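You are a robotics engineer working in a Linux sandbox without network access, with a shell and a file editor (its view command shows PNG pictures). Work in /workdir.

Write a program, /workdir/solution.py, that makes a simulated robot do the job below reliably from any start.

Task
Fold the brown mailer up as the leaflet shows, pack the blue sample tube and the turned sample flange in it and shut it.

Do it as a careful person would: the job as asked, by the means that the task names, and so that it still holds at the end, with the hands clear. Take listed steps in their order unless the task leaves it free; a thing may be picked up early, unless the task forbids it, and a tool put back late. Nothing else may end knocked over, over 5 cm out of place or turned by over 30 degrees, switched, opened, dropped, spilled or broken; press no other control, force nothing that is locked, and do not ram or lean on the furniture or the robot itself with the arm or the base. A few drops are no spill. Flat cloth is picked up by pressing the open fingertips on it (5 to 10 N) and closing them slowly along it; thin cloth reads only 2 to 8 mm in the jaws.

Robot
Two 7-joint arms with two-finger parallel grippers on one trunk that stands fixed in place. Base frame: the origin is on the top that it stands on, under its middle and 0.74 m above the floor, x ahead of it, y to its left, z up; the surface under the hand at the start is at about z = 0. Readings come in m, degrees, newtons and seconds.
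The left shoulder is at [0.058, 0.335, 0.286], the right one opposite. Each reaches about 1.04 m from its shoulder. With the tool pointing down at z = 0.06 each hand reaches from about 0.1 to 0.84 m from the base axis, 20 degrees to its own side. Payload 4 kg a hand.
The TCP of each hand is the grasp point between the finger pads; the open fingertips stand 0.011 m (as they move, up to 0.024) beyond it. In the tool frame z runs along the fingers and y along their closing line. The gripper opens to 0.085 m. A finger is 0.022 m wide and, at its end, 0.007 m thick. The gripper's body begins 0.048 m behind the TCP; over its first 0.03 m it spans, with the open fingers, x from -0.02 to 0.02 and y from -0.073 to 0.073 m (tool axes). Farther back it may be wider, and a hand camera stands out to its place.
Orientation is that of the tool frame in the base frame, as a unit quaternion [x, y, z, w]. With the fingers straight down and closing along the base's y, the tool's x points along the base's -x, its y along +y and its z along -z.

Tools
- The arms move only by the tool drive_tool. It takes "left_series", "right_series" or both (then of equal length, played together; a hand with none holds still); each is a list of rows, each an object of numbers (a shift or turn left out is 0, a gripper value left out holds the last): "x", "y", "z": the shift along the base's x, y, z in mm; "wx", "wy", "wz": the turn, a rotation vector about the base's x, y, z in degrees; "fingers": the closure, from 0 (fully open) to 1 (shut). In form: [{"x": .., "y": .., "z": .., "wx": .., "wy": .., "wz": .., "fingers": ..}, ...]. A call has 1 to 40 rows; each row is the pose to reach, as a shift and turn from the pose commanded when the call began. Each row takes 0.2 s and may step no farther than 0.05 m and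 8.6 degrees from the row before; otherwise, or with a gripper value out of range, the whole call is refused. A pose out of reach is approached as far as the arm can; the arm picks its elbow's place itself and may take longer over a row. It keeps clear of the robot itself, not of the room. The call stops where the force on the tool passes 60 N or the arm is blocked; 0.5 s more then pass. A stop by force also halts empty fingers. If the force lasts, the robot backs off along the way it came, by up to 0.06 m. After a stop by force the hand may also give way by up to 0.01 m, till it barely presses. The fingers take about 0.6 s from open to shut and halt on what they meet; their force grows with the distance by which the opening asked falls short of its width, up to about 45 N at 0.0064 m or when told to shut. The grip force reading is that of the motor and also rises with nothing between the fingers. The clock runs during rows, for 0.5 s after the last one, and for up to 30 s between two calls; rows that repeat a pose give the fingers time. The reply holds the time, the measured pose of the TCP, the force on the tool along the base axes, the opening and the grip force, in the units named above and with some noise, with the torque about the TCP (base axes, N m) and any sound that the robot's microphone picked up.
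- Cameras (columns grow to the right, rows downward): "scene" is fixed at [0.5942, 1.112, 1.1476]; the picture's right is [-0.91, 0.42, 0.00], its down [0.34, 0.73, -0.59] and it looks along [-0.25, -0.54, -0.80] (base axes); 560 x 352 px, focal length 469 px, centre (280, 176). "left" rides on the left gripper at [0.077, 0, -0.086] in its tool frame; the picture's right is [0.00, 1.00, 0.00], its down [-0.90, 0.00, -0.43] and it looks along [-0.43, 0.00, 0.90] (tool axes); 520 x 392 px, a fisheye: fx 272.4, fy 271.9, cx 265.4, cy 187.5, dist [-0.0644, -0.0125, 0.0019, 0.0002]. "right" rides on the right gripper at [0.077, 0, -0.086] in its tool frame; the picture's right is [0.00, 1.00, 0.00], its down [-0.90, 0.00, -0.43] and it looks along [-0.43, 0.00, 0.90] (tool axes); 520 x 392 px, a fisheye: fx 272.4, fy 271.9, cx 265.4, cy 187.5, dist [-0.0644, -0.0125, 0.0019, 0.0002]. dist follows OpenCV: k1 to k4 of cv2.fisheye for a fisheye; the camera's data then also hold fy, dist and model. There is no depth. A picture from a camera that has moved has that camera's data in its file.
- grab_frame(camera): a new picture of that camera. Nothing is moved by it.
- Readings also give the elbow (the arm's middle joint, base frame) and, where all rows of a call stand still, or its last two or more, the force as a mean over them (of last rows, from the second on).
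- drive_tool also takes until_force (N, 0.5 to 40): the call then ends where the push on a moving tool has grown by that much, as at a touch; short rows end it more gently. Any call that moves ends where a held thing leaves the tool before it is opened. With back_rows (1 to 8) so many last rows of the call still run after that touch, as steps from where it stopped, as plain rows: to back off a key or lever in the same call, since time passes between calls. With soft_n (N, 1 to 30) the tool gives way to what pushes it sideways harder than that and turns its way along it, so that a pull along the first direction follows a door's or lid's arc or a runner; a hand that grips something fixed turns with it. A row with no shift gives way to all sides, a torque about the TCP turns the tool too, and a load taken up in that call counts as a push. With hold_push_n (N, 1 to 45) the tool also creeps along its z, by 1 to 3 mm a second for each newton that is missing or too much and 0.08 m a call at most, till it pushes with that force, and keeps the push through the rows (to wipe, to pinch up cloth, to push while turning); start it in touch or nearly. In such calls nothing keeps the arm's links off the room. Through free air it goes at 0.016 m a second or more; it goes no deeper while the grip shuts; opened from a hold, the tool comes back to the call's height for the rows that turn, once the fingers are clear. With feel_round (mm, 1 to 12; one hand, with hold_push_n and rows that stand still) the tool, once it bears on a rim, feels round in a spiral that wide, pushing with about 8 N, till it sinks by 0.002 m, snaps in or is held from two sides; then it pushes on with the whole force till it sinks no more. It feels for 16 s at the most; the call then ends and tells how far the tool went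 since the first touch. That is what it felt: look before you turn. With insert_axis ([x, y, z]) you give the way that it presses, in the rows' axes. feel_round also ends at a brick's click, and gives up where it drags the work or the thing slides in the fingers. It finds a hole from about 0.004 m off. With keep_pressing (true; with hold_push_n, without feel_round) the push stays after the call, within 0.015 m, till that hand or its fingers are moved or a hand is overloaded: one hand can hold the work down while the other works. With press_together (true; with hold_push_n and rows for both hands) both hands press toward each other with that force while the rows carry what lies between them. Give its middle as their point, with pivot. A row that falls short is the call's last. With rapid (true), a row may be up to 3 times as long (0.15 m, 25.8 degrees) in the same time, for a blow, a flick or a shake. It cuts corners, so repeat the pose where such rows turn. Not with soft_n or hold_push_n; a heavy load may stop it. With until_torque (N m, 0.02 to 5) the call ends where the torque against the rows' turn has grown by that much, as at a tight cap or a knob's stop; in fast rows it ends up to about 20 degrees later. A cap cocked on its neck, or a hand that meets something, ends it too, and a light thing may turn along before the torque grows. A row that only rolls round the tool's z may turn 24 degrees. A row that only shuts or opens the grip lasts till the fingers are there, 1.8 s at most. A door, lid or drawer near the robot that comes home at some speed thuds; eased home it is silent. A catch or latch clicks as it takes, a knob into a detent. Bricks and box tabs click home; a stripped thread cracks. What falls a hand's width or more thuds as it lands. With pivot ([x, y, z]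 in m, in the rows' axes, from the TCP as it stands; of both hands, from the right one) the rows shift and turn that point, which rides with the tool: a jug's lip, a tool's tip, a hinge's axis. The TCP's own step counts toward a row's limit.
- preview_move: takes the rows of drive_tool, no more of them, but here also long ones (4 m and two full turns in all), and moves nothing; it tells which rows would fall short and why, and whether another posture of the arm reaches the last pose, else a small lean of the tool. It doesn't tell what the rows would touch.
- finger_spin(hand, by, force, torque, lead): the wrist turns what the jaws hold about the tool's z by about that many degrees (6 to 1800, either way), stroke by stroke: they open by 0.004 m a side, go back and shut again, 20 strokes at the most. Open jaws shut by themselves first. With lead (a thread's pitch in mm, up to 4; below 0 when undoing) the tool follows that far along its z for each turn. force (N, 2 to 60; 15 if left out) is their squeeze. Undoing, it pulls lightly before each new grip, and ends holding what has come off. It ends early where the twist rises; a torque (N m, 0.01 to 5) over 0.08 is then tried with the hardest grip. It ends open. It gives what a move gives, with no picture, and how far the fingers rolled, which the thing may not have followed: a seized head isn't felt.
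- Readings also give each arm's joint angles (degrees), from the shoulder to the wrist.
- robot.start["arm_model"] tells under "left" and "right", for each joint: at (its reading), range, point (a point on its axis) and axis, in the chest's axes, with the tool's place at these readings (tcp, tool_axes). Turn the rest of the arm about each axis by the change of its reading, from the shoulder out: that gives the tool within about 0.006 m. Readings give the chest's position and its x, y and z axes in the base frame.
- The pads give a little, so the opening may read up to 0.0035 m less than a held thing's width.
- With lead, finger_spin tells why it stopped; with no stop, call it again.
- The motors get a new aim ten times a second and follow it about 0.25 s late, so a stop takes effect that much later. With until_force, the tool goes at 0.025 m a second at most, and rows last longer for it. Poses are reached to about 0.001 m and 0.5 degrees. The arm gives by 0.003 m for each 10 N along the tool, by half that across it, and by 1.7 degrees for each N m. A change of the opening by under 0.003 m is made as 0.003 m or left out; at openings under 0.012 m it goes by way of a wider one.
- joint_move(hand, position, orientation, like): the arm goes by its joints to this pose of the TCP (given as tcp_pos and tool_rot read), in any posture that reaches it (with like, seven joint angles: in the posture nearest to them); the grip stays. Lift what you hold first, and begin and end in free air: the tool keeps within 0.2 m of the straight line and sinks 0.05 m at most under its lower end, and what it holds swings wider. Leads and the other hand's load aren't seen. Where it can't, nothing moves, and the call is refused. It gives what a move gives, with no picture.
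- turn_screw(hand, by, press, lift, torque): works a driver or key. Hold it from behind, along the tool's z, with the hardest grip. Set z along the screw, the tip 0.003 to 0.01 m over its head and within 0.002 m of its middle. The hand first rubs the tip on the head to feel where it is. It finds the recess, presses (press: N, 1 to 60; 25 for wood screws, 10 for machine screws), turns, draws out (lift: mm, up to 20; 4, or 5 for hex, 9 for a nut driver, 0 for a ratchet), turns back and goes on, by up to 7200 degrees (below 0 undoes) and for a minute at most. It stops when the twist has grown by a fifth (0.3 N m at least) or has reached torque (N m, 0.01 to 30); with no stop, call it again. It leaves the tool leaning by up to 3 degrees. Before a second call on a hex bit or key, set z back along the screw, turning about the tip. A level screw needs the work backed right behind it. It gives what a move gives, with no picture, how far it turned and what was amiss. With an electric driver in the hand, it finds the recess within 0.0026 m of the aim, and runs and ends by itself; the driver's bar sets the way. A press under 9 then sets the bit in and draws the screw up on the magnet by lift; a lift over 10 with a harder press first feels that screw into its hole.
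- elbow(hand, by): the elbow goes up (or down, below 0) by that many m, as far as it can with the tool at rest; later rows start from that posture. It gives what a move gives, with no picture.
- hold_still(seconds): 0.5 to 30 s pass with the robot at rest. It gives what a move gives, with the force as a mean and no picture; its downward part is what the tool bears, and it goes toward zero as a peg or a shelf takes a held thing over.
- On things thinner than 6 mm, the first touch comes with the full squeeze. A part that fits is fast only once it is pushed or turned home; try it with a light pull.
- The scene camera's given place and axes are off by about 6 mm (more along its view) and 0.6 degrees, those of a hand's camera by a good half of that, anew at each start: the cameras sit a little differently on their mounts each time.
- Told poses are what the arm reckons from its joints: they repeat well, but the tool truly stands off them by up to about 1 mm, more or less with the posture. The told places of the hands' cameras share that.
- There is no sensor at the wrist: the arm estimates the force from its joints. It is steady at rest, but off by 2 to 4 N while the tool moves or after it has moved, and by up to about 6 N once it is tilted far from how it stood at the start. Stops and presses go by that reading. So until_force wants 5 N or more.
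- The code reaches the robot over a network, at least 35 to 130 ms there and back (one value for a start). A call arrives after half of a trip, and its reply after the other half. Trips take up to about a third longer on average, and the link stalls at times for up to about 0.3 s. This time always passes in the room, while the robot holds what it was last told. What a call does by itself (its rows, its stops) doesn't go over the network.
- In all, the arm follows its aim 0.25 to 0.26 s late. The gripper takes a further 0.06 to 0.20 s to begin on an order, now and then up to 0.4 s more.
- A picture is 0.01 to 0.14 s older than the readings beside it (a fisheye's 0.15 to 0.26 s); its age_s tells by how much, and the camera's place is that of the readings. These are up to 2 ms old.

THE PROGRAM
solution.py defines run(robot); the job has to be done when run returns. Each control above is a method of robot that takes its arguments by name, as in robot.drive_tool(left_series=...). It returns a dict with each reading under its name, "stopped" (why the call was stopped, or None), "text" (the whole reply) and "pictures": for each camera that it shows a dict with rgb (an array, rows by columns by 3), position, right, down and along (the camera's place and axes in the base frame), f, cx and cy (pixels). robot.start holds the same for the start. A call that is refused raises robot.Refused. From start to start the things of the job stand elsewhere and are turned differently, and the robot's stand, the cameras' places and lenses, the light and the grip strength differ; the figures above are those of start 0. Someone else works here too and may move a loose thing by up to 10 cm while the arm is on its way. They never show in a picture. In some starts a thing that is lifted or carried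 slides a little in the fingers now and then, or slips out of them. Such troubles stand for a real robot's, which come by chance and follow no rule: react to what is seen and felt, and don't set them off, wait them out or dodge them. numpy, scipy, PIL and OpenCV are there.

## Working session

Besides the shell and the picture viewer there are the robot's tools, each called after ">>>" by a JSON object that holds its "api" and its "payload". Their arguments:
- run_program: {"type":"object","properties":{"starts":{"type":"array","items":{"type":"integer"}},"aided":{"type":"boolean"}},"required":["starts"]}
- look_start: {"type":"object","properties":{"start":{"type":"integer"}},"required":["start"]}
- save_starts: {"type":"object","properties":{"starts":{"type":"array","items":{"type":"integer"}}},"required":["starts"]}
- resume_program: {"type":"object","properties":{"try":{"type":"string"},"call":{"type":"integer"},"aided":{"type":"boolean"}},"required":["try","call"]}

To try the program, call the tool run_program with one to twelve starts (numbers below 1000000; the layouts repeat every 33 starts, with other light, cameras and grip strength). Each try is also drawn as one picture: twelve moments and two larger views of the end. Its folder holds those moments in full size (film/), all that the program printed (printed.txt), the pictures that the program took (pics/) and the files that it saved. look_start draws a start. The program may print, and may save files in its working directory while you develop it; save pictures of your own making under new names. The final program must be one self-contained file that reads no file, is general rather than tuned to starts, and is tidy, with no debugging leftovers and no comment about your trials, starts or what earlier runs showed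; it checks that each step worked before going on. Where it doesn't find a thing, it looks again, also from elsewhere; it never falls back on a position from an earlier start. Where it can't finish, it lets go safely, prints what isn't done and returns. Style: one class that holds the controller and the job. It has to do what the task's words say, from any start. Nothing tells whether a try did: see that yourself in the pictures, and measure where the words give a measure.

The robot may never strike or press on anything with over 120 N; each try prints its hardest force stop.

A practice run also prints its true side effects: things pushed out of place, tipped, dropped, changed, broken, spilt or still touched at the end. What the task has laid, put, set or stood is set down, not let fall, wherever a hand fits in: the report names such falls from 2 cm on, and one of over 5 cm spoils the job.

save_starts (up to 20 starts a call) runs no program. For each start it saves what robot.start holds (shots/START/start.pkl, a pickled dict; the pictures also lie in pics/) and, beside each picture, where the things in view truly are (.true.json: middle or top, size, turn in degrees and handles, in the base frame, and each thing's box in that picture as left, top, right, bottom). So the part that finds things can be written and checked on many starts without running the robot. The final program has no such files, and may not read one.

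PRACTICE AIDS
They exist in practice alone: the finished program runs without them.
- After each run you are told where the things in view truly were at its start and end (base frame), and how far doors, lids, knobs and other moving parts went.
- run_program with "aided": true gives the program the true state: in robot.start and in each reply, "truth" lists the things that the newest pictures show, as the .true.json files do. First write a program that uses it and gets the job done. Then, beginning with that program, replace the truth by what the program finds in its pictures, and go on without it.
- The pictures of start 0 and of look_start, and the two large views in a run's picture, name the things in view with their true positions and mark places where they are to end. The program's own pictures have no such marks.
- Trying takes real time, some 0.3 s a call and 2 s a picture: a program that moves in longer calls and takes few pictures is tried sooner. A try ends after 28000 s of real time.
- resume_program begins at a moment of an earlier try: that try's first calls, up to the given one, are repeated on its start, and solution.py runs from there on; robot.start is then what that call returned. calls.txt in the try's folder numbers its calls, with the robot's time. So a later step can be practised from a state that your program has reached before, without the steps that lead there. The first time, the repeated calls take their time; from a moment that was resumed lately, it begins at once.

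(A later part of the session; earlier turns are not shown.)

```bash
cd /workdir; wc -l src/*; cat src/c_fold.py
```

```text
   316 src/a_head.py
   426 src/b_arm.py
   283 src/c_fold.py
   120 src/d_do.py
   386 src/e_plan.py
   165 src/f_items.py
   169 src/g_see.py
   116 src/h_find.py
   110 src/i_fit.py
    63 src/j_job.py
     2 src/z_run.py
  2156 total
    # ---- The folds

    @staticmethod
    def against(point, normal, rot, length=0.0):
        """Where the shut fingertips stand when they just touch a plane through a point from the normal's side."""
        depth = 11 * abs(normal @ rot[:, 0]) + 8 * abs(normal @ rot[:, 1]) + length * max(normal @ rot[:, 2], 0)
        return point + normal * depth

    @staticmethod
    def beside(point, outward, rot):
        """Where the shut fingertips stand when their end touches a point from a side."""
        return point + rot[:, :2] @ ([11, 8] * np.clip(4 * np.asarray(outward) @ rot[:, :2], -1, 1))

    def over_bend(self, sign, x, rot):
        """Keys that push the front (-1) or back (+1) wall over by its outer face, and let it come back."""
        keys = []
        for angle, then in ((90, None), (115, None), (135, None), (158 + 2 * sign, "dwell"), (110, None)):
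            cos, sin = heading(angle)
            along, normal = np.array([0, sign * cos, sin]), np.array([0, sign * sin, -cos])
            touch = np.array([x, sign * 59, CARD / 2]) + 48 * along + CARD / 2 * normal
            keys.append(Key(self.beside(touch, (0, sign, 0), rot), rot, 0, 10, then))
        return keys

    def rub(self, outward, camera, give, way):
        """Keys that set the shut fingertips down outside an edge and then lead their inner side along
        a way of (point, lean, pace)."""
        outward = np.array([*outward, 0.0])
        rots = [attitude(camera, lean * outward[:2]) for _, lean, _ in way]
        keys = [Key(self.beside(np.array(point, float), outward, rot), rot, 0, pace)
                for (point, _, pace), rot in zip(way, rots)]
        down = keys[0]._replace(tip=keys[0].tip + 20 * outward, pace=10, then="touch")
        return [withdrawn(down, 30), down, keys[0]._replace(then="feel", give=give * outward)] + keys[1:]

    def raise_flap(self, x, crease, edge, camera, angle):
        """Keys that get a fingertip under a flap that reaches from one y to another and stands at an angle."""
        sign, length = np.sign(edge), abs(edge - crease)
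        if angle > 20:
            rot = attitude(camera, (0, 15 * sign))
            return [Key((x, edge + sign * y, z), rot, 0, 10) for y, z in ((35, 70), (22, 8), (-20, 12))]
        return self.rub((0, sign), camera, 10, [
            ((x, crease + sign * (length * heading(angle)[0] - press), length * heading(angle)[1]), lean, 4) for
            angle, lean, press in ((0, 0, 10), (10, 0, 10), (20, 0, 10), (30, 4, 9), (40, 10, 8), (48, 15, 6))])

    def front_fold(self, shape):
        """Rub the front wall's edge up with a fingertip, then bend the wall past upright till it sets."""
        strokes = []
        for camera in ((0, -1), (1, 0), (-1, 0), (0, 1)):
            for x in (30, -30):
                keys = self.raise_flap(x, -59, -121.5, camera, shape["front"])
                rot = keys[-1].rot
                strokes.append(keys + self.over_bend(-1, x, rot) + [Key((x, -100, 50), rot), Key((x, -110, 90), rot)])
        return Fold("front wall", strokes, [shape] + [{**shape, "front": a} for a in (50, 90, 120, 145)]
                    + [{**shape, "front": 88, "front ear+": -20, "front ear-": -20}],
                    self.holds([(0, 15), (-25, 15), (25, 15), (0, 35)], 44), 36, {"front": 68}, (0, -8))

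    def handle_fold(self, shape):
        """Lift the tuck flap a little, as a handle for the back wall, while the other hand holds the lid down."""
        strokes = []
        for camera in ((0, 1), (1, 0), (-1, 0), (0, -1)):
            keys = self.raise_flap(0, 236.4, 292.5, camera, shape["tuck"])
            rot = keys[-1].rot
            touch = self.on_card({"tuck": 64}, "tuck", 0, 280)[0]
            keys.append(Key(self.beside(touch, (0, 1, 0), rot), rot, 0, 4, "dwell"))
            strokes.append(keys + [Key((0, 305, 36), rot, 0, 10), Key((0, 315, 70), rot)])
        holds = [hold._replace(tip=np.add(hold.tip, (0, 176, 0))) for hold in self.holds([(0, -10), (0, 10)], 44)]
        return Fold("handle", strokes, [shape] + [{**shape, "tuck": angle} for angle in (64, 32)], holds, 36,
                    {"tuck": 16}, (0, 8))

    def back_fold(self, shape):
        """Pinch the tuck flap and pull lid and back wall up by it, taut, so that the wall's crease is
        the one that gives. Then bend the wall past upright from behind till it sets."""
        strokes, slope = [], shape["back"] + shape["lid"] + shape["tuck"]
        hinge = np.array([0, 59, CARD / 2])
        root = self.on_card(shape, "tuck", 0, 236.4)[0]
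        start = np.degrees(np.arctan2(*(root - hinge)[:0:-1]))
        for camera in (1, -1):
            rot = attitude((camera, 0), (0, np.clip(90 - slope, -10, 28)))
            grip = Key(root - 32 * rot[:, 2], rot, 30, 8, "grip")
            wide = grip._replace(tip=grip.tip - camera * np.clip(50 - slope, 0, 24) / 2 * rot[:, 1], gap=76, then=None)
            keys = [withdrawn(wide, 50), wide, grip]
            for angle, pull, lean in ((10, -1, 28), (20, -1, 28), (30, 0, 28), (45, 0, 28), (60, 0, 28), (75, -1, 28),
                                      (92, -1, 22), (110, -2, 14)):
                rot = attitude((camera, 0), (0, lean))
                if angle > min(start, 100):
                    keys.append(Key(hinge + (177.4 + pull) * np.r_[0, heading(angle)] - 32 * rot[:, 2], rot, 0, 10))
            keys[-1] = keys[-1]._replace(then="dwell")
            keys.append(keys[-1]._replace(gap=40, then=None))
            keys.append(withdrawn(keys[-1], 45))
            rot = attitude((0, 1), (0, 30))
            keys += [Key((0, y, z), rot, 0, pace) for y, z, pace in (
                (175, 252, 25), (265, 195, 25), (265, 110, 25), (205, 25, 20), (140, 20, 12), (100, 31, 10), (86, 40, 10))]
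            strokes.append(keys + self.over_bend(1, 0, rot) + [Key((0, 110, 50), rot), Key((0, 170, 60), rot)])
        return Fold("back wall", strokes, [shape] + [
            {**shape, "back": back, "lid": lid, "tuck": tuck, "back ear+": ear, "back ear-": ear}
            for back, lid, tuck, ear in ((0, 0, 60, 0), (45, 0, 17, 0), (105, 0, -30, -10), (82, -23, 5, -18))],
                    [Key((x, -25, CARD), attitude((0, -1), (lean, -18)), 44) for lean in (0, 20, -20) for x in (0, 35, -35)],
                    28, {"back": 68})

    def ear_fold(self, shape, side, sign):
        """Swing an ear of the front (-1) or back (+1) wall round, past square, till it sets."""
        wall = "back" if sign > 0 else "front"
        name = f"{wall} ear{'+' if side > 0 else '-'}"
        cos, sin = heading(shape[wall] if sign > 0 else 88)
        along, inward = np.array([0, sign * cos, sin]), np.array([0, -sign * sin, cos])
        outward = np.array([side, 0.0, 0.0])
        root = np.array([side * 100, sign * 59, CARD / 2])

        def key(angle, radius=40, off=0.0, pace=8):
            late = np.clip((angle - 20) / 70, 0, 1)
            rot = attitude((side, 0), (side * (34 - 20 * late), -10) if sign > 0 else (side * 10, 12 * late - 12))
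            cos, sin = heading(angle)
            normal = sin * outward - cos * inward
            touch = (root + (20 + 8 * late) * along + radius * (cos * outward + sin * inward)
                     + (CARD / 2 + off) * normal)
            return Key(self.against(touch, normal, rot, 22), rot, 0, pace)

        start = min(shape[name], 0) - 10
        keys = [key(start, 85, 12, 20), key(start, 51, 15, 20)]
        keys.insert(0, keys[0]._replace(tip=keys[0].tip + 50 * UP))
        keys += [key(10, 52), key(35, 49), key(60, 44), key(90), key(120), key(146)._replace(then="dwell"),
                 key(110), key(66, 42)]
        keys.append(keys[-1]._replace(tip=keys[-1].tip + 60 * UP + 15 * outward, pace=20))
        return Fold(name, [keys], [{**shape, name: a} for a in (shape[name], 90, 140, 80)],
                    self.holds([(-side * 35, -5), (-side * 55, -5)], 45) if sign > 0 else
                    self.wall_grips((-side * 30, -side * 55)), 10 + 10 * sign, {name: 62})

    @staticmethod
    def straddle(side, inner, outer, pace=4, then=None):
        """The key that puts the ends of the two pads at two places (x, z) across a side wall."""
        (x, z), (across, rise) = np.add(inner, outer) / 2, np.subtract(outer, inner)
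        lean = np.degrees(np.arctan2(-rise, across))
        return Key((side * x, -2, z), attitude((0, -1), (side * lean, 0)), np.hypot(across, rise), pace, then)

    def side_fold(self, shape, side, holds):
        """Rub a side wall's edge up, pinch it and raise the wall till it sets."""
        mark = "+" if side > 0 else "-"

        def bent(outer, top, inner):
            return {**shape, "outer" + mark: outer, "top" + mark: top, "inner" + mark: inner}

        def pinch(stage, gap=0, then=None):
            touch, normal = self.on_card(stage, "inner" + mark, side * 205, -2)
            lean = np.degrees(np.arctan2(-normal[2], side * normal[0]))
            return Key(touch - CARD / 2 * normal, attitude((0, -1), (side * lean, 0)), gap, 10, then)

        height = self.on_card(shape, "inner" + mark, side * 233, -2)[0][2]
        keys = self.rub((side, 0), (0, -1), 5, [((side * x, -2, z), lean, pace) for x, z, lean, pace in (
            (230, 0, 0, 4), (229, 12, 0, 5), (224, 30, 4, 6), (213, 46, 10, 6), (203, 52, 10, 6), (225, 75, 20, 15))])
        grip = pinch(bent(0, 10, 42) if height < 45 else shape, 58, "grip")
        keys = keys * int(height < 18) + ([grip._replace(tip=grip.tip + [side * 32, 0, rise], pace=20, then=None)
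                                        for rise in (45, 0)] if height < 45 else [withdrawn(grip, 50)])
        keys += [grip] + [pinch(bent(20, 10, 32)), pinch(bent(45, 10, 24))] * int(height < 70)
        keys += [pinch(bent(80, 7, 10), 0, "dwell"), pinch(bent(60, 10, 20)), pinch(bent(50, 10, 20), 30)]
        keys.append(withdrawn(keys[-1], 45))
        return Fold("side wall" + mark, [keys], [shape] + [bent(*angles) for angles in (
            (45, 10, 24), (90, 20, 20), (45, 12, 14))], holds, 26, {"outer" + mark: 30}, (4 * side, 0))

    def lock_fold(self, shape, side, holds=None):
        """Press the strip on top of a side wall flat till it sets, roll the inner wall over the ears,
        pinch its foot to the outer wall and press its tabs home."""
        mark = "+" if side > 0 else "-"
        keys = []
        for x, z, lean, pace, then in (
                (235, 125, 25, 25, None), (230, 32, 30, 25, None), (176, 30, 30, 15, None), (150, 40, 28, 8, None),
                (128, 52, 22, 8, None), (111, 60, 14, 6, None), (104, 74, 8, 3, None), (96, 72, 4, 3, None),
                (84, 70, 0, 3, None), (82, 62, 0, 3, None), (84, 58, 0, 3, "press"), (88, 74, 0, 4, None),
                (120, 92, 10, 10, None), (175, 100, 20, 15, None)):
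            rot = attitude((0, -1), (side * lean, 0))
            keys.append(Key(self.beside(np.array([side * x, -2, z]), (side, 0, 0), rot), rot, 0, pace, then))
        keys += [self.straddle(side, *key) for key in (
            ((175, 135), (222, 112), 20), ((170, 84), (217, 60), 20), ((115, 86), (162, 58), 10), ((87, 82), (136, 54), 8),
            ((68, 74), (118, 46), 6), ((60, 62), (109, 42), 5), ((63, 50), (108, 38)), ((68, 38), (108, 32)),
            ((73, 24), (108, 22)), ((79, 16), (107, 16)), ((87, 18), (106, 18), 3),
            ((96.5, 22), (103.5, 22), 2), ((96.5, 3), (103.5, 3), 2),
            *(((100 - half, z), (100 + half, z), 2, "again") for squeeze in (2, 0)
              for half, z in ((7.5, 9), (7.5, 22), (squeeze, 22), (squeeze, 3))),
            ((60, 12), (140, 12), 20), ((60, 90), (140, 90), 20), ((100, 85), (100, 85), 20),
            ((100, 70), (100, 70), 8), ((100, 56), (100, 56), 3, "press"), ((100, 70), (100, 70), 5),
            ((100, 120), (100, 120), 25))]
        shapes = [shape, *({**shape, "outer" + mark: outer, "top" + mark: top, "inner" + mark: inner}
                           for outer, top, inner in ((90, 20, 20), (90, 75, 20), (50, 40, 55))), {**shape, **LOCKED[side]}]
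        return Fold("inner wall" + mark, [keys], shapes, holds or self.ear_grips(shape, -side), 0,
                    {"outer" + mark: 82}, tabs=2)

    @staticmethod
    def ear_grips(shape, side):
        """Ways to pinch a back ear, tip the back wall till the ear meets the floor and ease it back to just
        short of upright, where neither wall nor ears are in the way of the side wall's top."""
        def key(back, lean, camera, gap):
            cos, sin = heading(back)
            return Key(np.array([side * 102, 59 + 22 * cos - 20 * sin, 22 * sin + 20 * cos + CARD / 2]),
                       attitude((0, camera), (0, lean + 82 - back)), gap, 15, "grip")
        return [key(shape["back"], lean, camera, 40)._replace(
            give=[key(back, lean, camera, 0)._replace(pace=3, then="bear") for back in (96, 90.5)])
            for camera in (-1, 1) for lean in (0, -12, 12, -25)]

    @staticmethod
    def wall_grips(places, press=5):
        """Ways to pinch the standing front wall, upright ones first, and press it down by some mm."""
        grips = [Key((x, -60, 34), attitude((camera, 0), (lean, -2)), 44, 15, "grip")
                 for lean in (0, 15, -15, 28, -28) for x in places for camera in (1, -1)]
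        return [key._replace(give=[Key(key.tip - press * UP, key.rot, 0, 4)]) if press else key for key in grips]

    @staticmethod
    def on_card(shape, name, x, y):
        """Where a point on the underside of the flat blank is in a shape, and the normal there."""
        rot, shift = panel_frames(shape)[name]
        return rot @ [x, y, 0] + shift, -rot[:, 2]

    def wing_fold(self, shape, side):
        """Swing a wing of the lid round from behind, past square, while the other hand pinches the lid."""
        name = "wing" + ("+" if side > 0 else "-")
        keys = []
        for angle, lean, off, pace, then in (
                (0, (34, 24), 16, 15, None), (0, (34, 24), 0, 8, None), (25, (34, 18), 0, 8, None),
                (55, (34, 12), 0, 8, None), (85, (30, 6), 0, 8, None), (115, (26, 0), 0, 8, None),
                (148, (22, 0), 0, 8, "dwell"), (115, (26, 0), 0, 10, None), (75, (30, 6), 12, 12, None)):
            rot = attitude((side, 0), (side * lean[0], lean[1]))
            touch, normal = self.on_card({**shape, name: angle}, name, side * 130, 185)
            keys.append(Key(self.beside(touch + off * normal, normal, rot), rot, 0, pace, then))
        keys = [withdrawn(keys[0], 60)] + keys + [withdrawn(keys[-1], 60)]
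        grips = []
        for x in (0, -30):
            touch, normal = self.on_card(shape, "lid", side * x, 226)
            grips += [Key(touch - CARD / 2 * normal, attitude((camera, 0), (lean, self.slope(normal))), 70, 15, "grip")
                      for lean in (0, -side * 12) for camera in (-side, side)]
        return Fold(name, [keys], [{**shape, name: angle} for angle in (0, 60, 148, 86)], grips, 0, {name: 72})

    @staticmethod
    def slope(normal):
        """How far a panel with some normal leans back."""
        return -np.degrees(np.arctan2(normal[2], normal[1]))

    def tuck_fold(self, shape):
        """Pinch the tuck flap and bend it forward while the lid goes back, till both creases set."""
        strokes = []
        shapes = [{**shape, "lid": lid, "tuck": tuck} for lid, tuck in (
            (shape["lid"], shape["tuck"]), (-36, 40), (-48, 62), (-58, 84), (-66, 104), (-52, 80), (-38, 58))]
        for x, camera in ((0, 1), (0, -1), (45, 1), (-45, -1)):
            keys = []
            for stage, then in zip(shapes, ("grip", None, None, None, "dwell", None, None)):
                touch, normal = self.on_card(stage, "tuck", x, 266)
                rot = attitude((camera, 0), (0, self.slope(normal)))
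                keys.append(Key(touch - CARD / 2 * normal, rot, 60 * (then == "grip"), 10, then))
            keys.append(keys[-1]._replace(gap=40, pace=15))
            strokes.append([withdrawn(keys[0], 60)] + keys + [withdrawn(keys[-1], 60)])
        return Fold("tuck flap", strokes, shapes, self.wall_grips((65, -65)), 0, {"tuck": 42})

    def lid_fold(self, shape):
        """Swing the lid over with one finger, turn the tuck flap in with the other and press the lid home."""
        strokes = []
        way = ((shape["lid"], 32, 12), (shape["lid"], 32, 0), (-15, 32, 0), (5, 32, 0), (25, 28, 0), (42, 18, 0), (55, 6, 0))
        for camera in (1, -1):
            def key(rear, front, pace=8, then=None):
                """The key that puts the ends of the two pads at two places."""
                _, across, drop = rear - front
                return Key((rear + front) / 2, attitude((camera, 0), (0, -np.degrees(np.arctan2(drop, across)))),
                           np.hypot(across, drop), pace, then)

            def on_lid(lid, off=0):
                touch, normal = self.on_card({**shape, "lid": lid}, "lid", 0, 208)
                return touch + off * normal

            def ahead(rear, lean, gap):
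                return rear + gap * np.array([0, -heading(lean)[0], heading(lean)[1]])

            keys = [key(on_lid(lid, off), ahead(on_lid(lid, off), lean, 82), 10) for lid, lean, off in way]
            keys += [key(on_lid(lid), self.on_card({**shape, "lid": lid, "tuck": tuck}, "tuck", 0, 236.4 + radius)[0], 5)
                     for lid, tuck, radius in ((56, 62, 36), (56, 88, 34), (57, 112, 32), (63, 112, 31), (70, 107, 28))]
            keys += [key(on_lid(lid), ahead(on_lid(lid), lean, gap), pace, then) for lid, lean, gap, pace, then in (
                (72, -15, 62, 8, None), (82, -5, 62, 5, None), (94, -5, 62, 3, "dwell"), (80, -5, 62, 3, None))]
            strokes.append([withdrawn(keys[0], 70)] + keys + [withdrawn(keys[-1], 70)])
        holds = [Key((side * 103, -8, 66 - 11 * heading(lean)[1]), attitude((side * camera, 0), (side * lean, 0)), 50)
                 for lean in (20, 30) for camera in (1, -1) for side in (1, -1)]
        shapes = [{**shape, "lid": lid, "tuck": tuck} for lid, tuck in ((shape["lid"], 58), (0, 58), (30, 58), (56, 58))]
        return Fold("lid", strokes, shapes + [FOLDED], holds, 20, {"lid": 84, "tuck": 80})

    @staticmethod
    def holds(places, gap):
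        """Ways to press both fingertips on the mailer's floor, upright ones first."""
        return [Key((x, y, CARD), attitude(heading(camera), lean * heading(camera)), gap)
                for lean in (0, 15, -15, 28, -28) for x, y in places for camera in range(0, 360, 30)
                if abs(y) + (gap / 2 + 7) * abs(heading(camera)[0]) + 11 * abs(heading(camera)[1]) < 52]
```

```bash
cd /workdir; cat src/d_do.py; cat src/j_job.py
```

```text
    # ---- Doing a fold

    def approach(self, hand, keys, poses=None, pose=None):
        """Bring a hand to the first of some keys, with the other hand out of the way of them all."""
        poses = self.pose[None] if poses is None else poses
        arms = [self.reach(hand, *tool_pose(poses, key), key.gap)[2:] for key in keys]
        swept = np.vstack([balls for balls, _ in arms]).reshape(-1, 3), np.tile(arms[0][1], len(keys) * len(poses))
        if self.holder is None and ball_gap(*swept, *self.present_balls(OTHER[hand])) < 0.04:
            self.park(OTHER[hand], swept)
        self.travel(hand, *tool_pose(self.pose if pose is None else pose, keys[0]), keys[0].gap)
        self.straighten(hand)

    def take_hold(self, hand, key, *force):
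        """Press the fingertips on the card or, for a key that says so, pinch it between them."""
        if key.then == "grip":
            self.approach(hand, [withdrawn(key, 65), key])
            self.glance(hand)
            if not self.move(hand, *tool_pose(self.pose, key), until_force=GUARD):
                raise Failed(f"the {hand} hand lands on something")
            self.stroke(hand, [key, *(key.give or ())])
        else:
            self.approach(hand, [raised(key, 70), key])
            self.glance(hand)
            self.bear_on(hand, key, *force)
        self.holder = hand

    def bear_on(self, hand, key, force, brace=(0, 0)):
        """Lower a hand onto the card till it presses with about a force, and with some more sideways."""
        touch = tool_pose(self.pose, raised(key, 0))[0]
        self.move(hand, touch + 0.008 * UP)
        wanted = self.force(hand) + spin(self.pose[2]) @ [-brace[0], -brace[1], force]
        shift, depth, pressed = np.zeros(3), force * 0.00025, 0.0
        for _ in range(5):
            if not self.move(hand, touch + shift - depth * UP, pace=0.005) or self.measured(hand)[0][2] < touch[2] - 0.008:
                raise Failed(f"the {hand} hand finds nothing to press on")
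            missing = wanted - self.force(hand)
            pressed = force - missing[2]
            deeper = np.clip(depth * force / max(pressed, 1.0), depth / 2, min(depth + 0.008, 0.023)) - depth
            if abs(deeper) < 0.001 + 0.08 * depth and np.linalg.norm(missing[:2]) < 3:
                break
            shift, depth = shift - 0.0005 * missing * [1, 1, 0], depth + deeper
        if pressed < 0.5 * force:
            raise Failed(f"the {hand} hand does not press")

    def let_go(self, key):
        hand, self.holder = self.holder, None
        if key.then == "grip":
            key = (key.give or [key])[-1]._replace(gap=key.gap, pace=15, then=None)
            self.stroke(hand, [key, withdrawn(key, 65)])
        else:
            self.stroke(hand, [raised(key, 10)._replace(pace=10), raised(key, 80)._replace(pace=40)])

    def stroke(self, hand, keys):
        """Lead a hand through keys. After a touch, heights count from the table as it was felt.

        A key may be wanted only till the tabs have clicked, or bear down as hard as the pinch can hold.
        """
        lift = 0.0
        for key in keys:
            if key.then == "again" and self.clicks > 1:
                continue
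            if key.then == "bear":
                key = withdrawn(key, -0.2 * self.reading[hand + "_finger_force"])._replace(pace=key.pace)
            position, rot = tool_pose(self.pose, key)
            if not self.move(hand, position + (lift - 0.002 * (key.then == "touch")) * UP, rot, key.gap, key.pace / 1000):
                raise Failed(f"the {hand} hand was stopped in a fold")
            if key.then == "touch":
                lift = self.measured(hand)[0][2] - position[2] - 0.0003
            elif key.then == "feel":
                self.feel_edge(hand, key, lift)
            elif key.then in ("press", "dwell"):
                for _ in range(3):
                    if key.then == "press" and self.force(hand)[2] < 18:
                        self.move(hand, self.aim[hand][0] - 0.003 * UP)
                self.call("hold_still", seconds=7)
            elif key.then == "grip":
                self.move(hand, tool_pose(self.pose, key._replace(gap=0))[0], gap=0, pace=0.005)
                if not 0.7 < self.opening(hand) < 13:
                    raise Failed(f"the card is not between the fingers of the {hand} hand")

    def feel_edge(self, hand, key, lift):
        """Correct the mailer's pose till the arm gives as much as a key against an edge asks for."""
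        outward = spin(self.pose[2]) @ unit(key.give)
        for _ in range(5):
            missing = np.linalg.norm(key.give) / 1000 - (self.measured(hand)[0] - self.aim[hand][0]) @ outward
            if -0.0012 < missing < 0.0002 * np.linalg.norm(key.give):
                return
            self.pose = self.pose - missing * outward
            self.move(hand, tool_pose(self.pose, key)[0] + lift * UP, pace=0.004)
        raise Failed(f"the {hand} hand does not find the edge of the card")

    def perform(self, fold, worker, keys, hold):
        self.take_hold(OTHER[worker], hold, fold.force, fold.brace)
        self.approach(worker, keys)
        self.glance(worker)
        self.other_shapes = fold.shapes[1:]
        self.stroke(worker, keys[1:])
        locked = self.clicks >= fold.tabs
        self.shape, self.other_shapes = fold.shapes[-1 if locked else -2], [] if fold.tabs and locked else fold.shapes
        self.let_go(hold)

    def attempt(self, action, *arguments):
        """Do something that may be tried again; if it fails, let go and draw the hands clear."""
        try:
            action(*arguments)
            return True
        except Failed as trouble:
            print(f"Trouble: {trouble}.")
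            self.back_off()
            return False

    def back_off(self):
        """Open what the fingers pinch and draw the hands back out of the work, the holding one last."""
        hands, self.holder = sorted(HANDS, key=lambda hand: hand == self.holder), None
        for hand in hands:
            position, rot = self.aim[hand] = self.measured(hand)
            if position[2] < 0.26:
                if self.opening(hand) - self.gap[hand] > (4 if self.gap[hand] else 0.7):
                    self.move(hand, gap=min(self.opening(hand) + 25, OPEN))
                self.move(hand, position - np.clip(0.17 - position[2], 0.06, 0.12) * rot[:, 2], pace=0.015)
    # ---- The job

    def fold_makers(self):
        """For each fold, in the leaflet's order: a function from the mailer's shape to the fold."""
        wall = self.wall_grips((-40, -65))
        return [self.front_fold, self.handle_fold, self.back_fold,
                *(partial(self.ear_fold, side=side, sign=sign) for sign in (-1, 1) for side in (1, -1)),
                partial(self.side_fold, side=-1, holds=self.holds([(45, -5), (62, -5)], 45)),
                partial(self.lock_fold, side=-1),
                partial(self.side_fold, side=1, holds=wall), partial(self.lock_fold, side=1, holds=wall),
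                partial(self.wing_fold, side=1), partial(self.wing_fold, side=-1), self.tuck_fold, self.lid_fold]

    def make_fold(self, index, maker):
        """Do a fold, again if need be, till its tabs have clicked and the cameras show that it holds."""
        self.clicks = 0
        for attempt in range(7):
            fold = maker(self.shape)
            self.attempt(self.perform, fold, *self.bring(index, fold))
            self.locate(fold.least)
            if all(self.shape[name] > least for name, least in fold.least.items()) and (self.clicks >= fold.tabs or attempt > 1):
                self.shunned = []
                return
            self.shunned.append(self.pose)
            print(f"The {fold.name} is not folded yet.")
        raise Failed(f"the {fold.name} does not stay folded")

    def pack(self, name):
        """Put a thing into the mailer, again if need be, till it has been set down there."""
        for attempt in range(8):
            done = self.attempt(self.put_in, name)
            before, inside = self.pose, [item for item, pose in self.items.items() if self.in_mailer(pose)]
            self.locate()
            for item in inside * int(apart(self.pose, before) > 0.005):
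                place = np.r_[local(before, self.items[item] * [1, 1, 0])[:2], self.items[item][2] - before[2]]
                self.refind(item, composed(self.pose, place))
            if self.in_mailer(self.items[name]) and (done or attempt > 2):
                return
        raise Failed(f"the {name} cannot be put into the mailer")

    def work(self):
        makers, folds = self.fold_makers(), []
        for maker in makers:
            folds.append(maker(folds[-1].shapes[-1] if folds else self.shape))
        self.undone = [fold.name for fold in folds[:-1]] + list(ITEM_SIZES) + [folds[-1].name]
        self.survey()
        self.chart(folds)
        for index, maker in enumerate(makers[:-1]):
            self.make_fold(index, maker)
            self.undone.pop(0)
        self.bring(len(folds) - 1, self.lid_fold(self.shape))
        for name in ITEM_SIZES:
            self.pack(name)
            self.undone.pop(0)
        self.items = {}
        self.make_fold(len(folds) - 1, self.lid_fold)

    def run(self):
        try:
            self.work()
            print("The mailer is folded, packed and shut.")
        except Failed as trouble:
            print(f"Giving up: {trouble}. Not done: {', '.join(self.undone)}.")
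            self.back_off()
```

```bash
cd /workdir; cat src/e_plan.py
```

```text
    # ---- Where to do a fold

    def usable_holds(self, fold):
        """For each stroke of a fold: the holds that keep clear of it and of the card, with their slack.

        A hand that has to press hard does so best upright.
        """
        if id(fold) not in self.hold_lists:
            cloud = np.vstack([card_points(shape, 8) for shape in fold.shapes] + [UP[None]])
            card = cKDTree(cloud[cloud[:, 2] > 0.012])
            radii = hand_balls(0)[1]
            holders = np.array([key_balls(raised(hold, 0))[0] for hold in fold.holds])
            room = np.min([card.query(holders + height * UP)[0] - radii for height in (0, 0.03, 0.07)], 0)
            room = (room + np.minimum(room, 0) + 0.008)[:, 9 * (fold.holds[0].tip[2] > 2 * CARD):].min(-1)
            room = np.minimum(room, [0.02 - 0.0009 * fold.force * np.hypot(*hold.rot[:2, 2]) for hold in fold.holds])
            lists = []
            for keys in fold.strokes:
                gaps = np.min([ball_gap(key_balls(key)[0], radii, holders, radii) for key in keys], 0) - 0.008
                lists.append([(hold, clear + 0.01) for hold, clear in zip(fold.holds, np.minimum(room, gaps)) if clear > 0.002])
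            self.hold_lists[id(fold)] = (fold, lists)
        return self.hold_lists[id(fold)][1]

    def card_slack(self, poses, shapes):
        """Clearance of the mailer in some shapes, at many poses. Flat card passes under the trunk."""
        cloud = np.vstack([card_points(shape, 30, filled=False) for shape in shapes])
        cloud = cloud[np.unique(np.round(cloud / 0.025), axis=0, return_index=True)[1]]
        floor = np.array([[x, y, 0] for x in (-0.1, 0.1) for y in (-0.06, 0.06)])
        slack = self.table_margin(placed(poses, floor)).min(-1) - 0.01
        for part in np.array_split(np.flatnonzero(slack > -0.03), 1 + len(poses) // 3000):
            points = placed(poses[part], cloud)
            slack[part] = np.minimum(slack[part], self.room_distance(points).min(-1))
            if (cloud[:, 2] > 0.004).any():
                slack[part] = np.minimum(slack[part], self.trunk_distance(points[:, cloud[:, 2] > 0.004]).min(-1))
        return slack

    @staticmethod
    def footprint(shapes, keys=()):
        """A search tree of the places, in the mailer's frame, where card or fingers come near the table."""
        cloud = np.vstack([card_points(shape, 15) for shape in shapes] + [key_balls(key)[0] for key in keys])
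        return cKDTree(cloud[cloud[:, 2] < 0.045, :2])

    def item_slack(self, poses, footprint, items=None):
        """Clearance of a footprint from the things to pack, at many poses of the mailer."""
        slack = np.ones(len(poses))
        for name, pose in (self.items if items is None else items).items():
            half, radius = ITEM_SIZES[name]
            for point in placed(pose, np.outer([-half, 0, half], [1, 0, 0])):
                offset = np.einsum("ni,nij->nj", point - poses * [1, 1, 0], spin(poses[:, 2]))
                slack = np.minimum(slack, footprint.query(offset[:, :2])[0] - radius - 0.01)
        return slack

    def fold_slack(self, fold, poses, enough=0.03):
        """For each pose of the mailer: the best slack for a fold and the (hand, keys, hold) that give it."""
        base = self.card_slack(poses, fold.shapes)
        best, choice = np.zeros(len(poses)), np.full(len(poses), None)
        for keys, holds in zip(fold.strokes, self.usable_holds(fold)):
            for worker in HANDS:
                live = np.flatnonzero(np.minimum(base, enough) > best + 0.002)
                slack, roll, trail = base[live], None, []
                for index, key in enumerate(keys):
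                    if not len(live):
                        break
                    position, rot = tool_pose(poses[live], key)
                    angles, room, balls, radii = self.reach(worker, position, rot, key.gap)
                    if key.then == "touch":
                        room = np.minimum(room, self.table_margin(position) - 0.015)
                    if roll is not None:
                        room[np.abs(angles[:, 5] - roll) > np.pi] = -1
                    if index % 3 == 1 or key.then:
                        trail.append(balls[:, 8:].astype(np.float32))
                    keep = np.minimum(slack, room) > best[live]
                    live, slack, roll = live[keep], np.minimum(slack, room)[keep], angles[keep, 5]
                    trail = [part[keep] for part in trail]
                for hold, clear in holds:
                    todo = np.flatnonzero(np.minimum(np.minimum(slack, clear), enough) > best[live] + 0.002)
                    if not len(todo):
                        continue
                    room = np.minimum(slack[todo], clear)
                    for key in (withdrawn(hold, 65) if hold.then == "grip" else raised(hold, 70), hold):
                        position, rot = tool_pose(poses[live[todo]], key)
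                        _, more, balls, radii = self.reach(OTHER[worker], position, rot, key.gap)
                        stretch = np.linalg.norm((position - self.shoulder[OTHER[worker]])[:, :2], axis=1)
                        more = np.minimum(more, 0.3 * (0.98 - 0.00018 * fold.force ** 2 - stretch))  # a long arm is soft
                        keep = np.minimum(room, more) > best[live[todo]]
                        todo, room, balls = todo[keep], np.minimum(room, more)[keep], balls[keep].astype(np.float32)
                    radii[-LIMB_BALLS:] += 0.012
                    for part in trail:
                        room = np.minimum(room, ball_gap(part[todo], radii[8:], balls[:, 8:], radii[8:]) - 0.008)
                    for index, value in zip(live[todo], room):
                        if value > best[index]:
                            best[index], choice[index] = value, (worker, keys, hold)
        return best, choice

    def handle_slack(self, hand, key, poses):
        return np.minimum(*(self.reach(hand, *tool_pose(poses, k), k.gap)[1] for k in (key, withdrawn(key, 65))))

    def cell(self, poses):
        """Indices of the grid poses nearest to some poses."""
        where = np.round(local(self.table, poses * [1, 1, 0])[..., :2] / GRID_STEP).astype(int)
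        turn_index = np.round(poses[..., 2] / (2 * np.pi) * GRID[2]).astype(int)
        return np.ravel_multi_index((where[..., 0] + GRID[0] // 2, where[..., 1] + GRID[1] // 2, turn_index),
                                    GRID, mode=("clip", "clip", "wrap"))

    def chart(self, folds):
        """For a grid of mailer poses, find how much slack each fold has and where the mailer can be led."""
        cells = np.indices(GRID).reshape(3, -1).T
        self.grid = placed(self.table, (cells - np.array(GRID) // 2) * [GRID_STEP, GRID_STEP, 0])
        self.grid[:, 2] = cells[:, 2] * 2 * np.pi / GRID[2]
        edges = []
        for step in ((1, 0, 0), (0, 1, 0), (1, 1, 0), (1, -1, 0), (0, 0, 1)):
            target = np.ravel_multi_index((cells + step).T, GRID, mode=("clip", "clip", "wrap"))
            edges.append((np.arange(len(cells)), target, np.full(len(cells), 0.5 * np.linalg.norm(step))))
        self.edges = [np.concatenate(part) for part in zip(*edges)]
        held = np.zeros(len(self.grid), bool)
        near = self.card_slack(self.grid, [FOLDED]) > 0
        for key in self.wall_grips((40, -40), 0)[::3]:
            for hand in HANDS:
                todo = np.flatnonzero(near & ~held)
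                held[todo] = self.handle_slack(hand, key, self.grid[todo]) > 0.005
        near &= np.max([np.linalg.norm(self.grid[:, :2] - shoulder[:2], axis=1)
                        for shoulder in self.shoulder.values()], axis=0) < 0.95
        self.stages, self.push_ways = [], self.pushes()
        for fold in folds:
            slack, free = np.zeros(len(self.grid)), np.zeros(len(self.grid))
            slack[near] = self.fold_slack(fold, self.grid[near])[0]
            movable = held if self.stages else np.ones(len(self.grid), bool)
            free[movable] = self.card_slack(self.grid[movable], fold.shapes[:1])
            self.stages.append(Stage(slack, free, self.footprint(fold.shapes, fold.strokes[0]),
                                     self.footprint(fold.shapes[:1])))

    @staticmethod
    def risk(slack):
        """The cost, in seconds, of working with little slack."""
        return np.where(slack > 0.003, 80 * np.clip(1 - slack / 0.028, 0, 1) ** 2, np.inf)

    def plan(self, first):
        """For each fold from the first on: the cost of the rest if it is done at a grid pose, the cost if
        the mailer may be moved before, and the next grid pose on that way."""
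        count, rest, policies = len(self.grid), 0.0, []
        for stage in self.stages[:first - 1 if first else None:-1]:
            here = rest + self.risk(stage.slack)
            live = np.flatnonzero(np.isfinite(here))
            here[live] += np.where(self.item_slack(self.grid[live], stage.busy) < 0.02, self.item_cost, 0)
            toll = np.where(stage.free > 0.008, np.where(stage.free > 0.025, 1.0, 4.0), np.inf)
            toll += 15 * (stage is self.stages[0])  # the flat blank has no handle and can only be pushed
            live = np.flatnonzero(np.isfinite(toll))
            toll[live] += np.where(self.item_slack(self.grid[live], stage.covered) < 0.012, self.item_cost / 10, 0)
            start, end, weight = self.edges
            weight = np.r_[weight * (toll[start] + toll[end]) / 2, here + 1]
            start, end = np.r_[start, np.full(count, count)], np.r_[end, np.arange(count)]
            usable = np.isfinite(weight) & (start != end)
            graph = sparse.csr_matrix((weight[usable], (start[usable], end[usable])), (count + 1, count + 1))
            moved, onward = dijkstra(graph, False, count, return_predecessors=True)
            policies.insert(0, Policy(here, moved[:count] + REGRIP, onward[:count]))
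            rest = np.minimum(here, moved[:count] + REGRIP)
        return policies

    def lead_way(self, stage, policy, shape, start):
        """Mailer poses, close together, that lead from a pose to where a fold is best done."""
        nearby = np.unique(self.cell(start + np.mgrid[-2:3, -2:3, -2:3].reshape(3, -1).T * [0.025, 0.025, 0.15]))
        offsets = self.grid[nearby] - start
        offsets[:, 2] = 0.25 * wrap(offsets[:, 2])
        cost = policy.moved[nearby] + 150 * np.linalg.norm(offsets, axis=1)
        if not np.isfinite(cost.min()):
            raise Failed("there is no way to lead the mailer to where the next fold can be done")
        cells = [nearby[cost.argmin()]]
        while policy.onward[cells[-1]] < len(self.grid):
            cells.append(policy.onward[cells[-1]])
        corners = np.vstack([start, self.grid[cells]])

        def slack(poses):
            return np.minimum(self.card_slack(poses, [shape]), self.item_slack(poses, stage.covered))

        room, way, index = slack(corners), [start[None]], 0
        while index < len(corners) - 1:
            for goal in range(len(corners) - 1, index, -1):
                poses = between(way[-1][-1], corners[goal])
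                if goal == index + 1 or (np.isfinite(policy.moved[self.cell(poses[3:])]).all() and
                                         slack(poses).min() >= min(room[index:goal + 1].min(), 0.02) - 0.002):
                    break
            way.append(poses[1:])
            index = goal
        return np.vstack(way)

    # ---- Moving the mailer

    def lead(self, way):
        """Slide the mailer along a way by its front wall, changing grips where needed."""
        while len(way) > 1:
            options = []
            for order, key in enumerate(self.wall_grips((40, -40), 0)):
                for hand in HANDS:
                    roll = self.joints(hand, *tool_pose(way, key))[0][:, 5]
                    slack = self.handle_slack(hand, key, way)
                    good = np.cumprod((slack > 0) & (np.abs(np.diff(roll, prepend=roll[0])) < 1)).sum()
                    if good > 1:
                        options.append((good + 100 * min(slack[:good].min(), 0.02) - 0.02 * order, good, hand, key))
            if not options:
                raise Failed("no hand can lead the mailer on")
            _, good, hand, key = max(options, key=lambda option: option[0])
            self.approach(hand, [withdrawn(key, 65), key], way[:good])
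            self.take_hold(hand, key)
            goals = tool_pose(way[np.r_[2:good:2, good - 1]], key._replace(gap=0))
            if not self.drive({hand: [(position, rot, 0, 0.03) for position, rot in zip(*goals)]}):
                raise Failed("the mailer is stuck")
            self.pose, way = way[good - 1], way[good - 1:]
            self.let_go(key)

    @staticmethod
    def pushes():
        """Ways to move the flat blank, as (keys, direction, steps of the blank, steps of the hand).

        Pushed square at an edge, it slides in the way that costs the least friction work. Rubbed on
        top, it follows the fingertips half way, since they grip it no better than the table does.
        """
        edges = [((x, -121.5), 90, 76, (-20, 0, 20) if x == 0 else (0,)) for x in (-50, 0, 50)]
        edges.append(((0, 293), -90, 76, (-20, 0, 20)))
        for side in (1, -1):
            inward = 90 + 90 * side
            edges += [((side * 235, 0), inward, 52, (-15, 15)), ((side * 145, 190), inward, 22, (0,)),
                      ((side * 154.5, -84), inward, 20, (0,)), ((side * 204, -54), 90 + 2.3 * side, 40, (0,)),
                      ((side * 204, 54), -90 - 2.3 * side, 40, (0,)), ((side * 154.5, 84), inward, 20, (0,)),
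                      ((side * 86.5, 258), inward, 8, (0,)), ((side * 122, 218.8), -90 - 19.6 * side, 22, (0,)),
                      ((side * 142, -110.2), 90 + 29.8 * side, 8, (0,))]
        support, pushes = card_points({}, 15)[:, :2], []
        for point, inward, gap, offsets in edges:
            normal, along = heading(inward), heading(inward + 90)
            keys = [Key((*(point - 11 * normal), 0), attitude(camera * normal), gap) for camera in (1, -1)]
            for offset in offsets:
                contact = (point + offset * along) / 1000
                swing = (support - contact) @ [[0, 1], [-1, 0]]
                drift, rate = optimize.fmin(
                    lambda twist: np.linalg.norm(normal + twist[0] * along + twist[1] * swing, axis=1).sum(),
                    (0.1, 0.5), disp=False)
                step = 0.02 * np.r_[normal + drift * along - rate * contact @ [[0, 1], [-1, 0]], rate]
                step[:2] = spin(step[2] / 2)[:2, :2] @ step[:2]
                steps = [np.zeros(3)]
                for _ in range(11):
                    steps.append(composed(steps[-1], step))
                pushes.append((keys, normal, np.array(steps), np.array(steps)))
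        for middle, length in (((0, 0), 6), ((0, 190), 6), ((150, 0), 4), ((-150, 0), 4)):
            for direction in range(0, 360, 45):
                steps = np.outer(0.018 * np.arange(length), [*heading(direction), 0])
                keys = [Key((*(middle - 500 * steps[-1, :2]), CARD), attitude(heading(camera), lean * heading(camera)))
                        for lean in (0, 20) for camera in range(0, 360, 90)]
                pushes.append((keys, None, steps, 2 * steps))
        return pushes

    def possible_pushes(self, starts):
        """Every push that a hand can make from some poses, as (start's index, cost, whether a thing to
        pack is in its way, push)."""
        found = {}
        for number, (keys, inward, steps, hand_steps) in enumerate(self.push_ways):
            ways, tracks = composed(starts[:, None], steps), composed(starts[:, None], hand_steps)
            card = self.card_slack(ways.reshape(-1, 3), [{}]).reshape(len(starts), -1)
            items = self.item_slack(ways.reshape(-1, 3), self.stages[0].covered).reshape(len(starts), -1)
            for key, hand in ((key, hand) for key in keys for hand in HANDS):
                position, rot = tool_pose(tracks, key)
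                if self.joints(hand, position[:, 0], rot[:, 0])[1].max() < 0.015:
                    continue
                angles, slack, balls, radii = self.reach(hand, position, rot, key.gap)
                slack = np.minimum(slack, self.table_margin(position) - 0.04)
                slack[:, 0] -= 0.012
                good = ((slack > 0.003) & (card >= np.minimum(card[:, :1] - 0.001, 0.025))
                        & (np.abs(angles[..., 5] - angles[:, :1, 5]) < 2.5))
                blocked = np.maximum.accumulate((items < np.minimum(items[:, :1] - 0.001, 0.025))
                                                | ((self.item_distance(balls) - radii).min(-1) < 0.025), axis=1)
                cost = REGRIP + np.arange(len(steps)) + 300 * np.maximum(0.025 - np.minimum.accumulate(slack, axis=1), 0)
                for row, step in np.argwhere(np.cumprod(good, axis=1)[:, 1:]) + [0, 1]:
                    if cost[row, step] < found.get((number, row, step), (0, np.inf))[1]:
                        found[number, row, step] = (row, cost[row, step], blocked[row, step], Push(
                            hand, key, inward, ways[row, :step + 1], tracks[row, :step + 1]))
        return list(found.values())

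    def push_plan(self, fold, policy):
        """A good series of pushes toward a pose for the first fold that leaves room for error."""
        waiting, seen, best = [(0.0, 0.0, False, self.pose, [])], set(), (np.inf, [])
        for rounds in range(30):
            beam = []
            waiting.sort(key=lambda state: -state[0])
            while waiting and len(beam) < 24:
                state = waiting.pop()
                place = tuple(np.round(state[3] / [0.025, 0.025, 0.15]))
                if place not in seen and state[0] + 0.4 * state[1] + 10 < best[0]:
                    seen.add(place)
                    beam.append(state)
            if not beam or (best[1] and rounds > len(best[1]) + 1):
                break
            moves = self.possible_pushes(np.array([state[3] for state in beam]))
            states = [(beam[row][1] + cost + self.item_cost * (blocked and not beam[row][2]), blocked or beam[row][2],
                       push.way[-1], beam[row][4] + [push]) for row, cost, blocked, push in moves]
            if not states:
                continue
            costs, ends = np.array([state[0] for state in states]), np.array([state[2] for state in states])
            error = np.array([0.014 + 0.0012 * len(move[3].way) for move in moves])[:, None, None]
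            around = self.cell(ends[:, None] + np.r_[np.zeros((1, 3)), np.eye(3), -np.eye(3)] * error * [1, 1, 4])
            moved = policy.moved[around[:, 0]]
            done = costs + np.minimum(policy.here[around], moved[:, None] + 120).mean(1)
            tried = np.argsort(done)[:40]
            done = done[tried] + self.risk(self.fold_slack(fold, ends[tried])[0]) / 2
            if done.min() < best[0]:
                best = (done.min(), states[tried[done.argmin()]][3])
            waiting += [(0.6 * state[0] + rest, *state) for state, rest in zip(states, moved) if np.isfinite(rest)]
        return best[1]

    def push(self, hand, key, inward, way, track):
        """Move the flat blank along a way, with the fingertips on the table at its edge or on top of it."""
        start = key if inward is None else key._replace(tip=key.tip - np.r_[14 * inward, 0])
        self.approach(hand, [raised(start, 50), key], track)
        self.glance(hand)
        if inward is None:
            self.bear_on(hand, key, 14)
        else:
            self.stroke(hand, [start._replace(pace=10, then="touch")])
        height = self.aim[hand][0][2] + 0.0005 * (inward is not None)
        goals = [(np.r_[position[:2], height], rot, key.gap, 0.02) for position, rot in zip(*tool_pose(track, key))]
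        if not self.drive({hand: goals}):
            raise Failed("the blank is stuck")
        self.pose = track[-1]
        self.stroke(hand, [raised(start, 3), raised(start, 60)._replace(pace=40)])
        self.pose = way[-1]

    def sweeps(self, index, policies, pose):
        """Where the mailer will probably be if a fold is done at a pose, as (poses, footprint) for all that follows."""
        swept = [(pose[None], self.stages[index].busy)]
        for stage, policy in zip(self.stages[index + 1:], policies[1:]):
            cells = [self.cell(pose)]
            if policy.moved[cells[0]] < policy.here[cells[0]]:
                while policy.onward[cells[-1]] < len(self.grid):
                    cells.append(policy.onward[cells[-1]])
                swept.append((self.grid[cells], stage.covered))
                pose = self.grid[cells[-1]]
            swept.append((pose[None], stage.busy))
        return swept

    def after_failures(self, poses, slack):
        """The slack at some poses, cut down near those at which the present fold has failed twice."""
        for pose in self.shunned[1:]:
            near = (np.linalg.norm(poses[:, :2] - pose[:2], axis=1) < 0.05) & (np.abs(wrap(poses[:, 2] - pose[2])) < 0.25)
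            slack = np.where(near, np.minimum(slack, 0.0035), slack)
        return slack

    def ready(self, fold, stage, policies, patience):
        """The (hand, keys, hold) for a fold if the mailer is best left where it is for it."""
        slack, (choice,) = self.fold_slack(fold, self.pose[None])
        slack, = self.after_failures(self.pose[None], slack)
        cell = self.cell(self.pose)
        rest = min(policies[1].here[cell], policies[1].moved[cell], 1e4) if policies[1:] else 0.0
        if self.item_slack(self.pose[None], stage.busy)[0] < 0.008:
            rest += self.item_cost
        return choice if self.risk(slack) + rest < policies[0].moved[cell] + patience else None

    def bring(self, index, fold):
        """Move the mailer till a fold can be done; returns the working hand, its keys and the hold."""
        stage, flat, pushes, self.item_cost = self.stages[index], index == 0, [], ITEM_COST
        if not flat:
            live = stage.slack > 0
            stage.slack[live] = np.maximum(self.fold_slack(fold, self.grid[live])[0], 1e-6)
        stage.slack[:] = self.after_failures(self.grid, stage.slack)
        for attempt in range(28):
            policies = self.plan(index)
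            choice = self.ready(fold, stage, policies, (8 if flat else 20) * attempt + 30 * flat)
            if choice:
                swept = [(self.pose[None], stage.busy)]
            elif flat:
                pushes = self.push_plan(fold, policies[0])
                if not pushes:
                    break
                swept = [(push.way, self.footprint([{}], [push.key])) for push in pushes]
            else:
                swept = [(self.lead_way(stage, policies[0], fold.shapes[0], self.pose), stage.covered)]
            blocking = [name for name in self.items if self.blocks(name, *swept[0])]
            if blocking:
                if not self.attempt(self.put_aside, blocking[0], swept + self.sweeps(index, policies, swept[-1][0][-1])):
                    self.item_cost *= 2
            elif choice:
                return choice
            else:
                self.attempt(*((self.push, *pushes[0]) if flat else (self.lead, swept[0][0])))
                self.locate()
        raise Failed(f"the mailer cannot be brought to where its {fold.name} can be folded")

    def blocks(self, name, poses, footprint):
        """Whether a thing to pack lies in the way of a footprint that goes through some poses."""
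        slack = self.item_slack(poses, footprint, {name: self.items[name]})
        return slack.min() < 0.008 and (len(slack) == 1 or slack.min() < slack[0] - 0.001)
```

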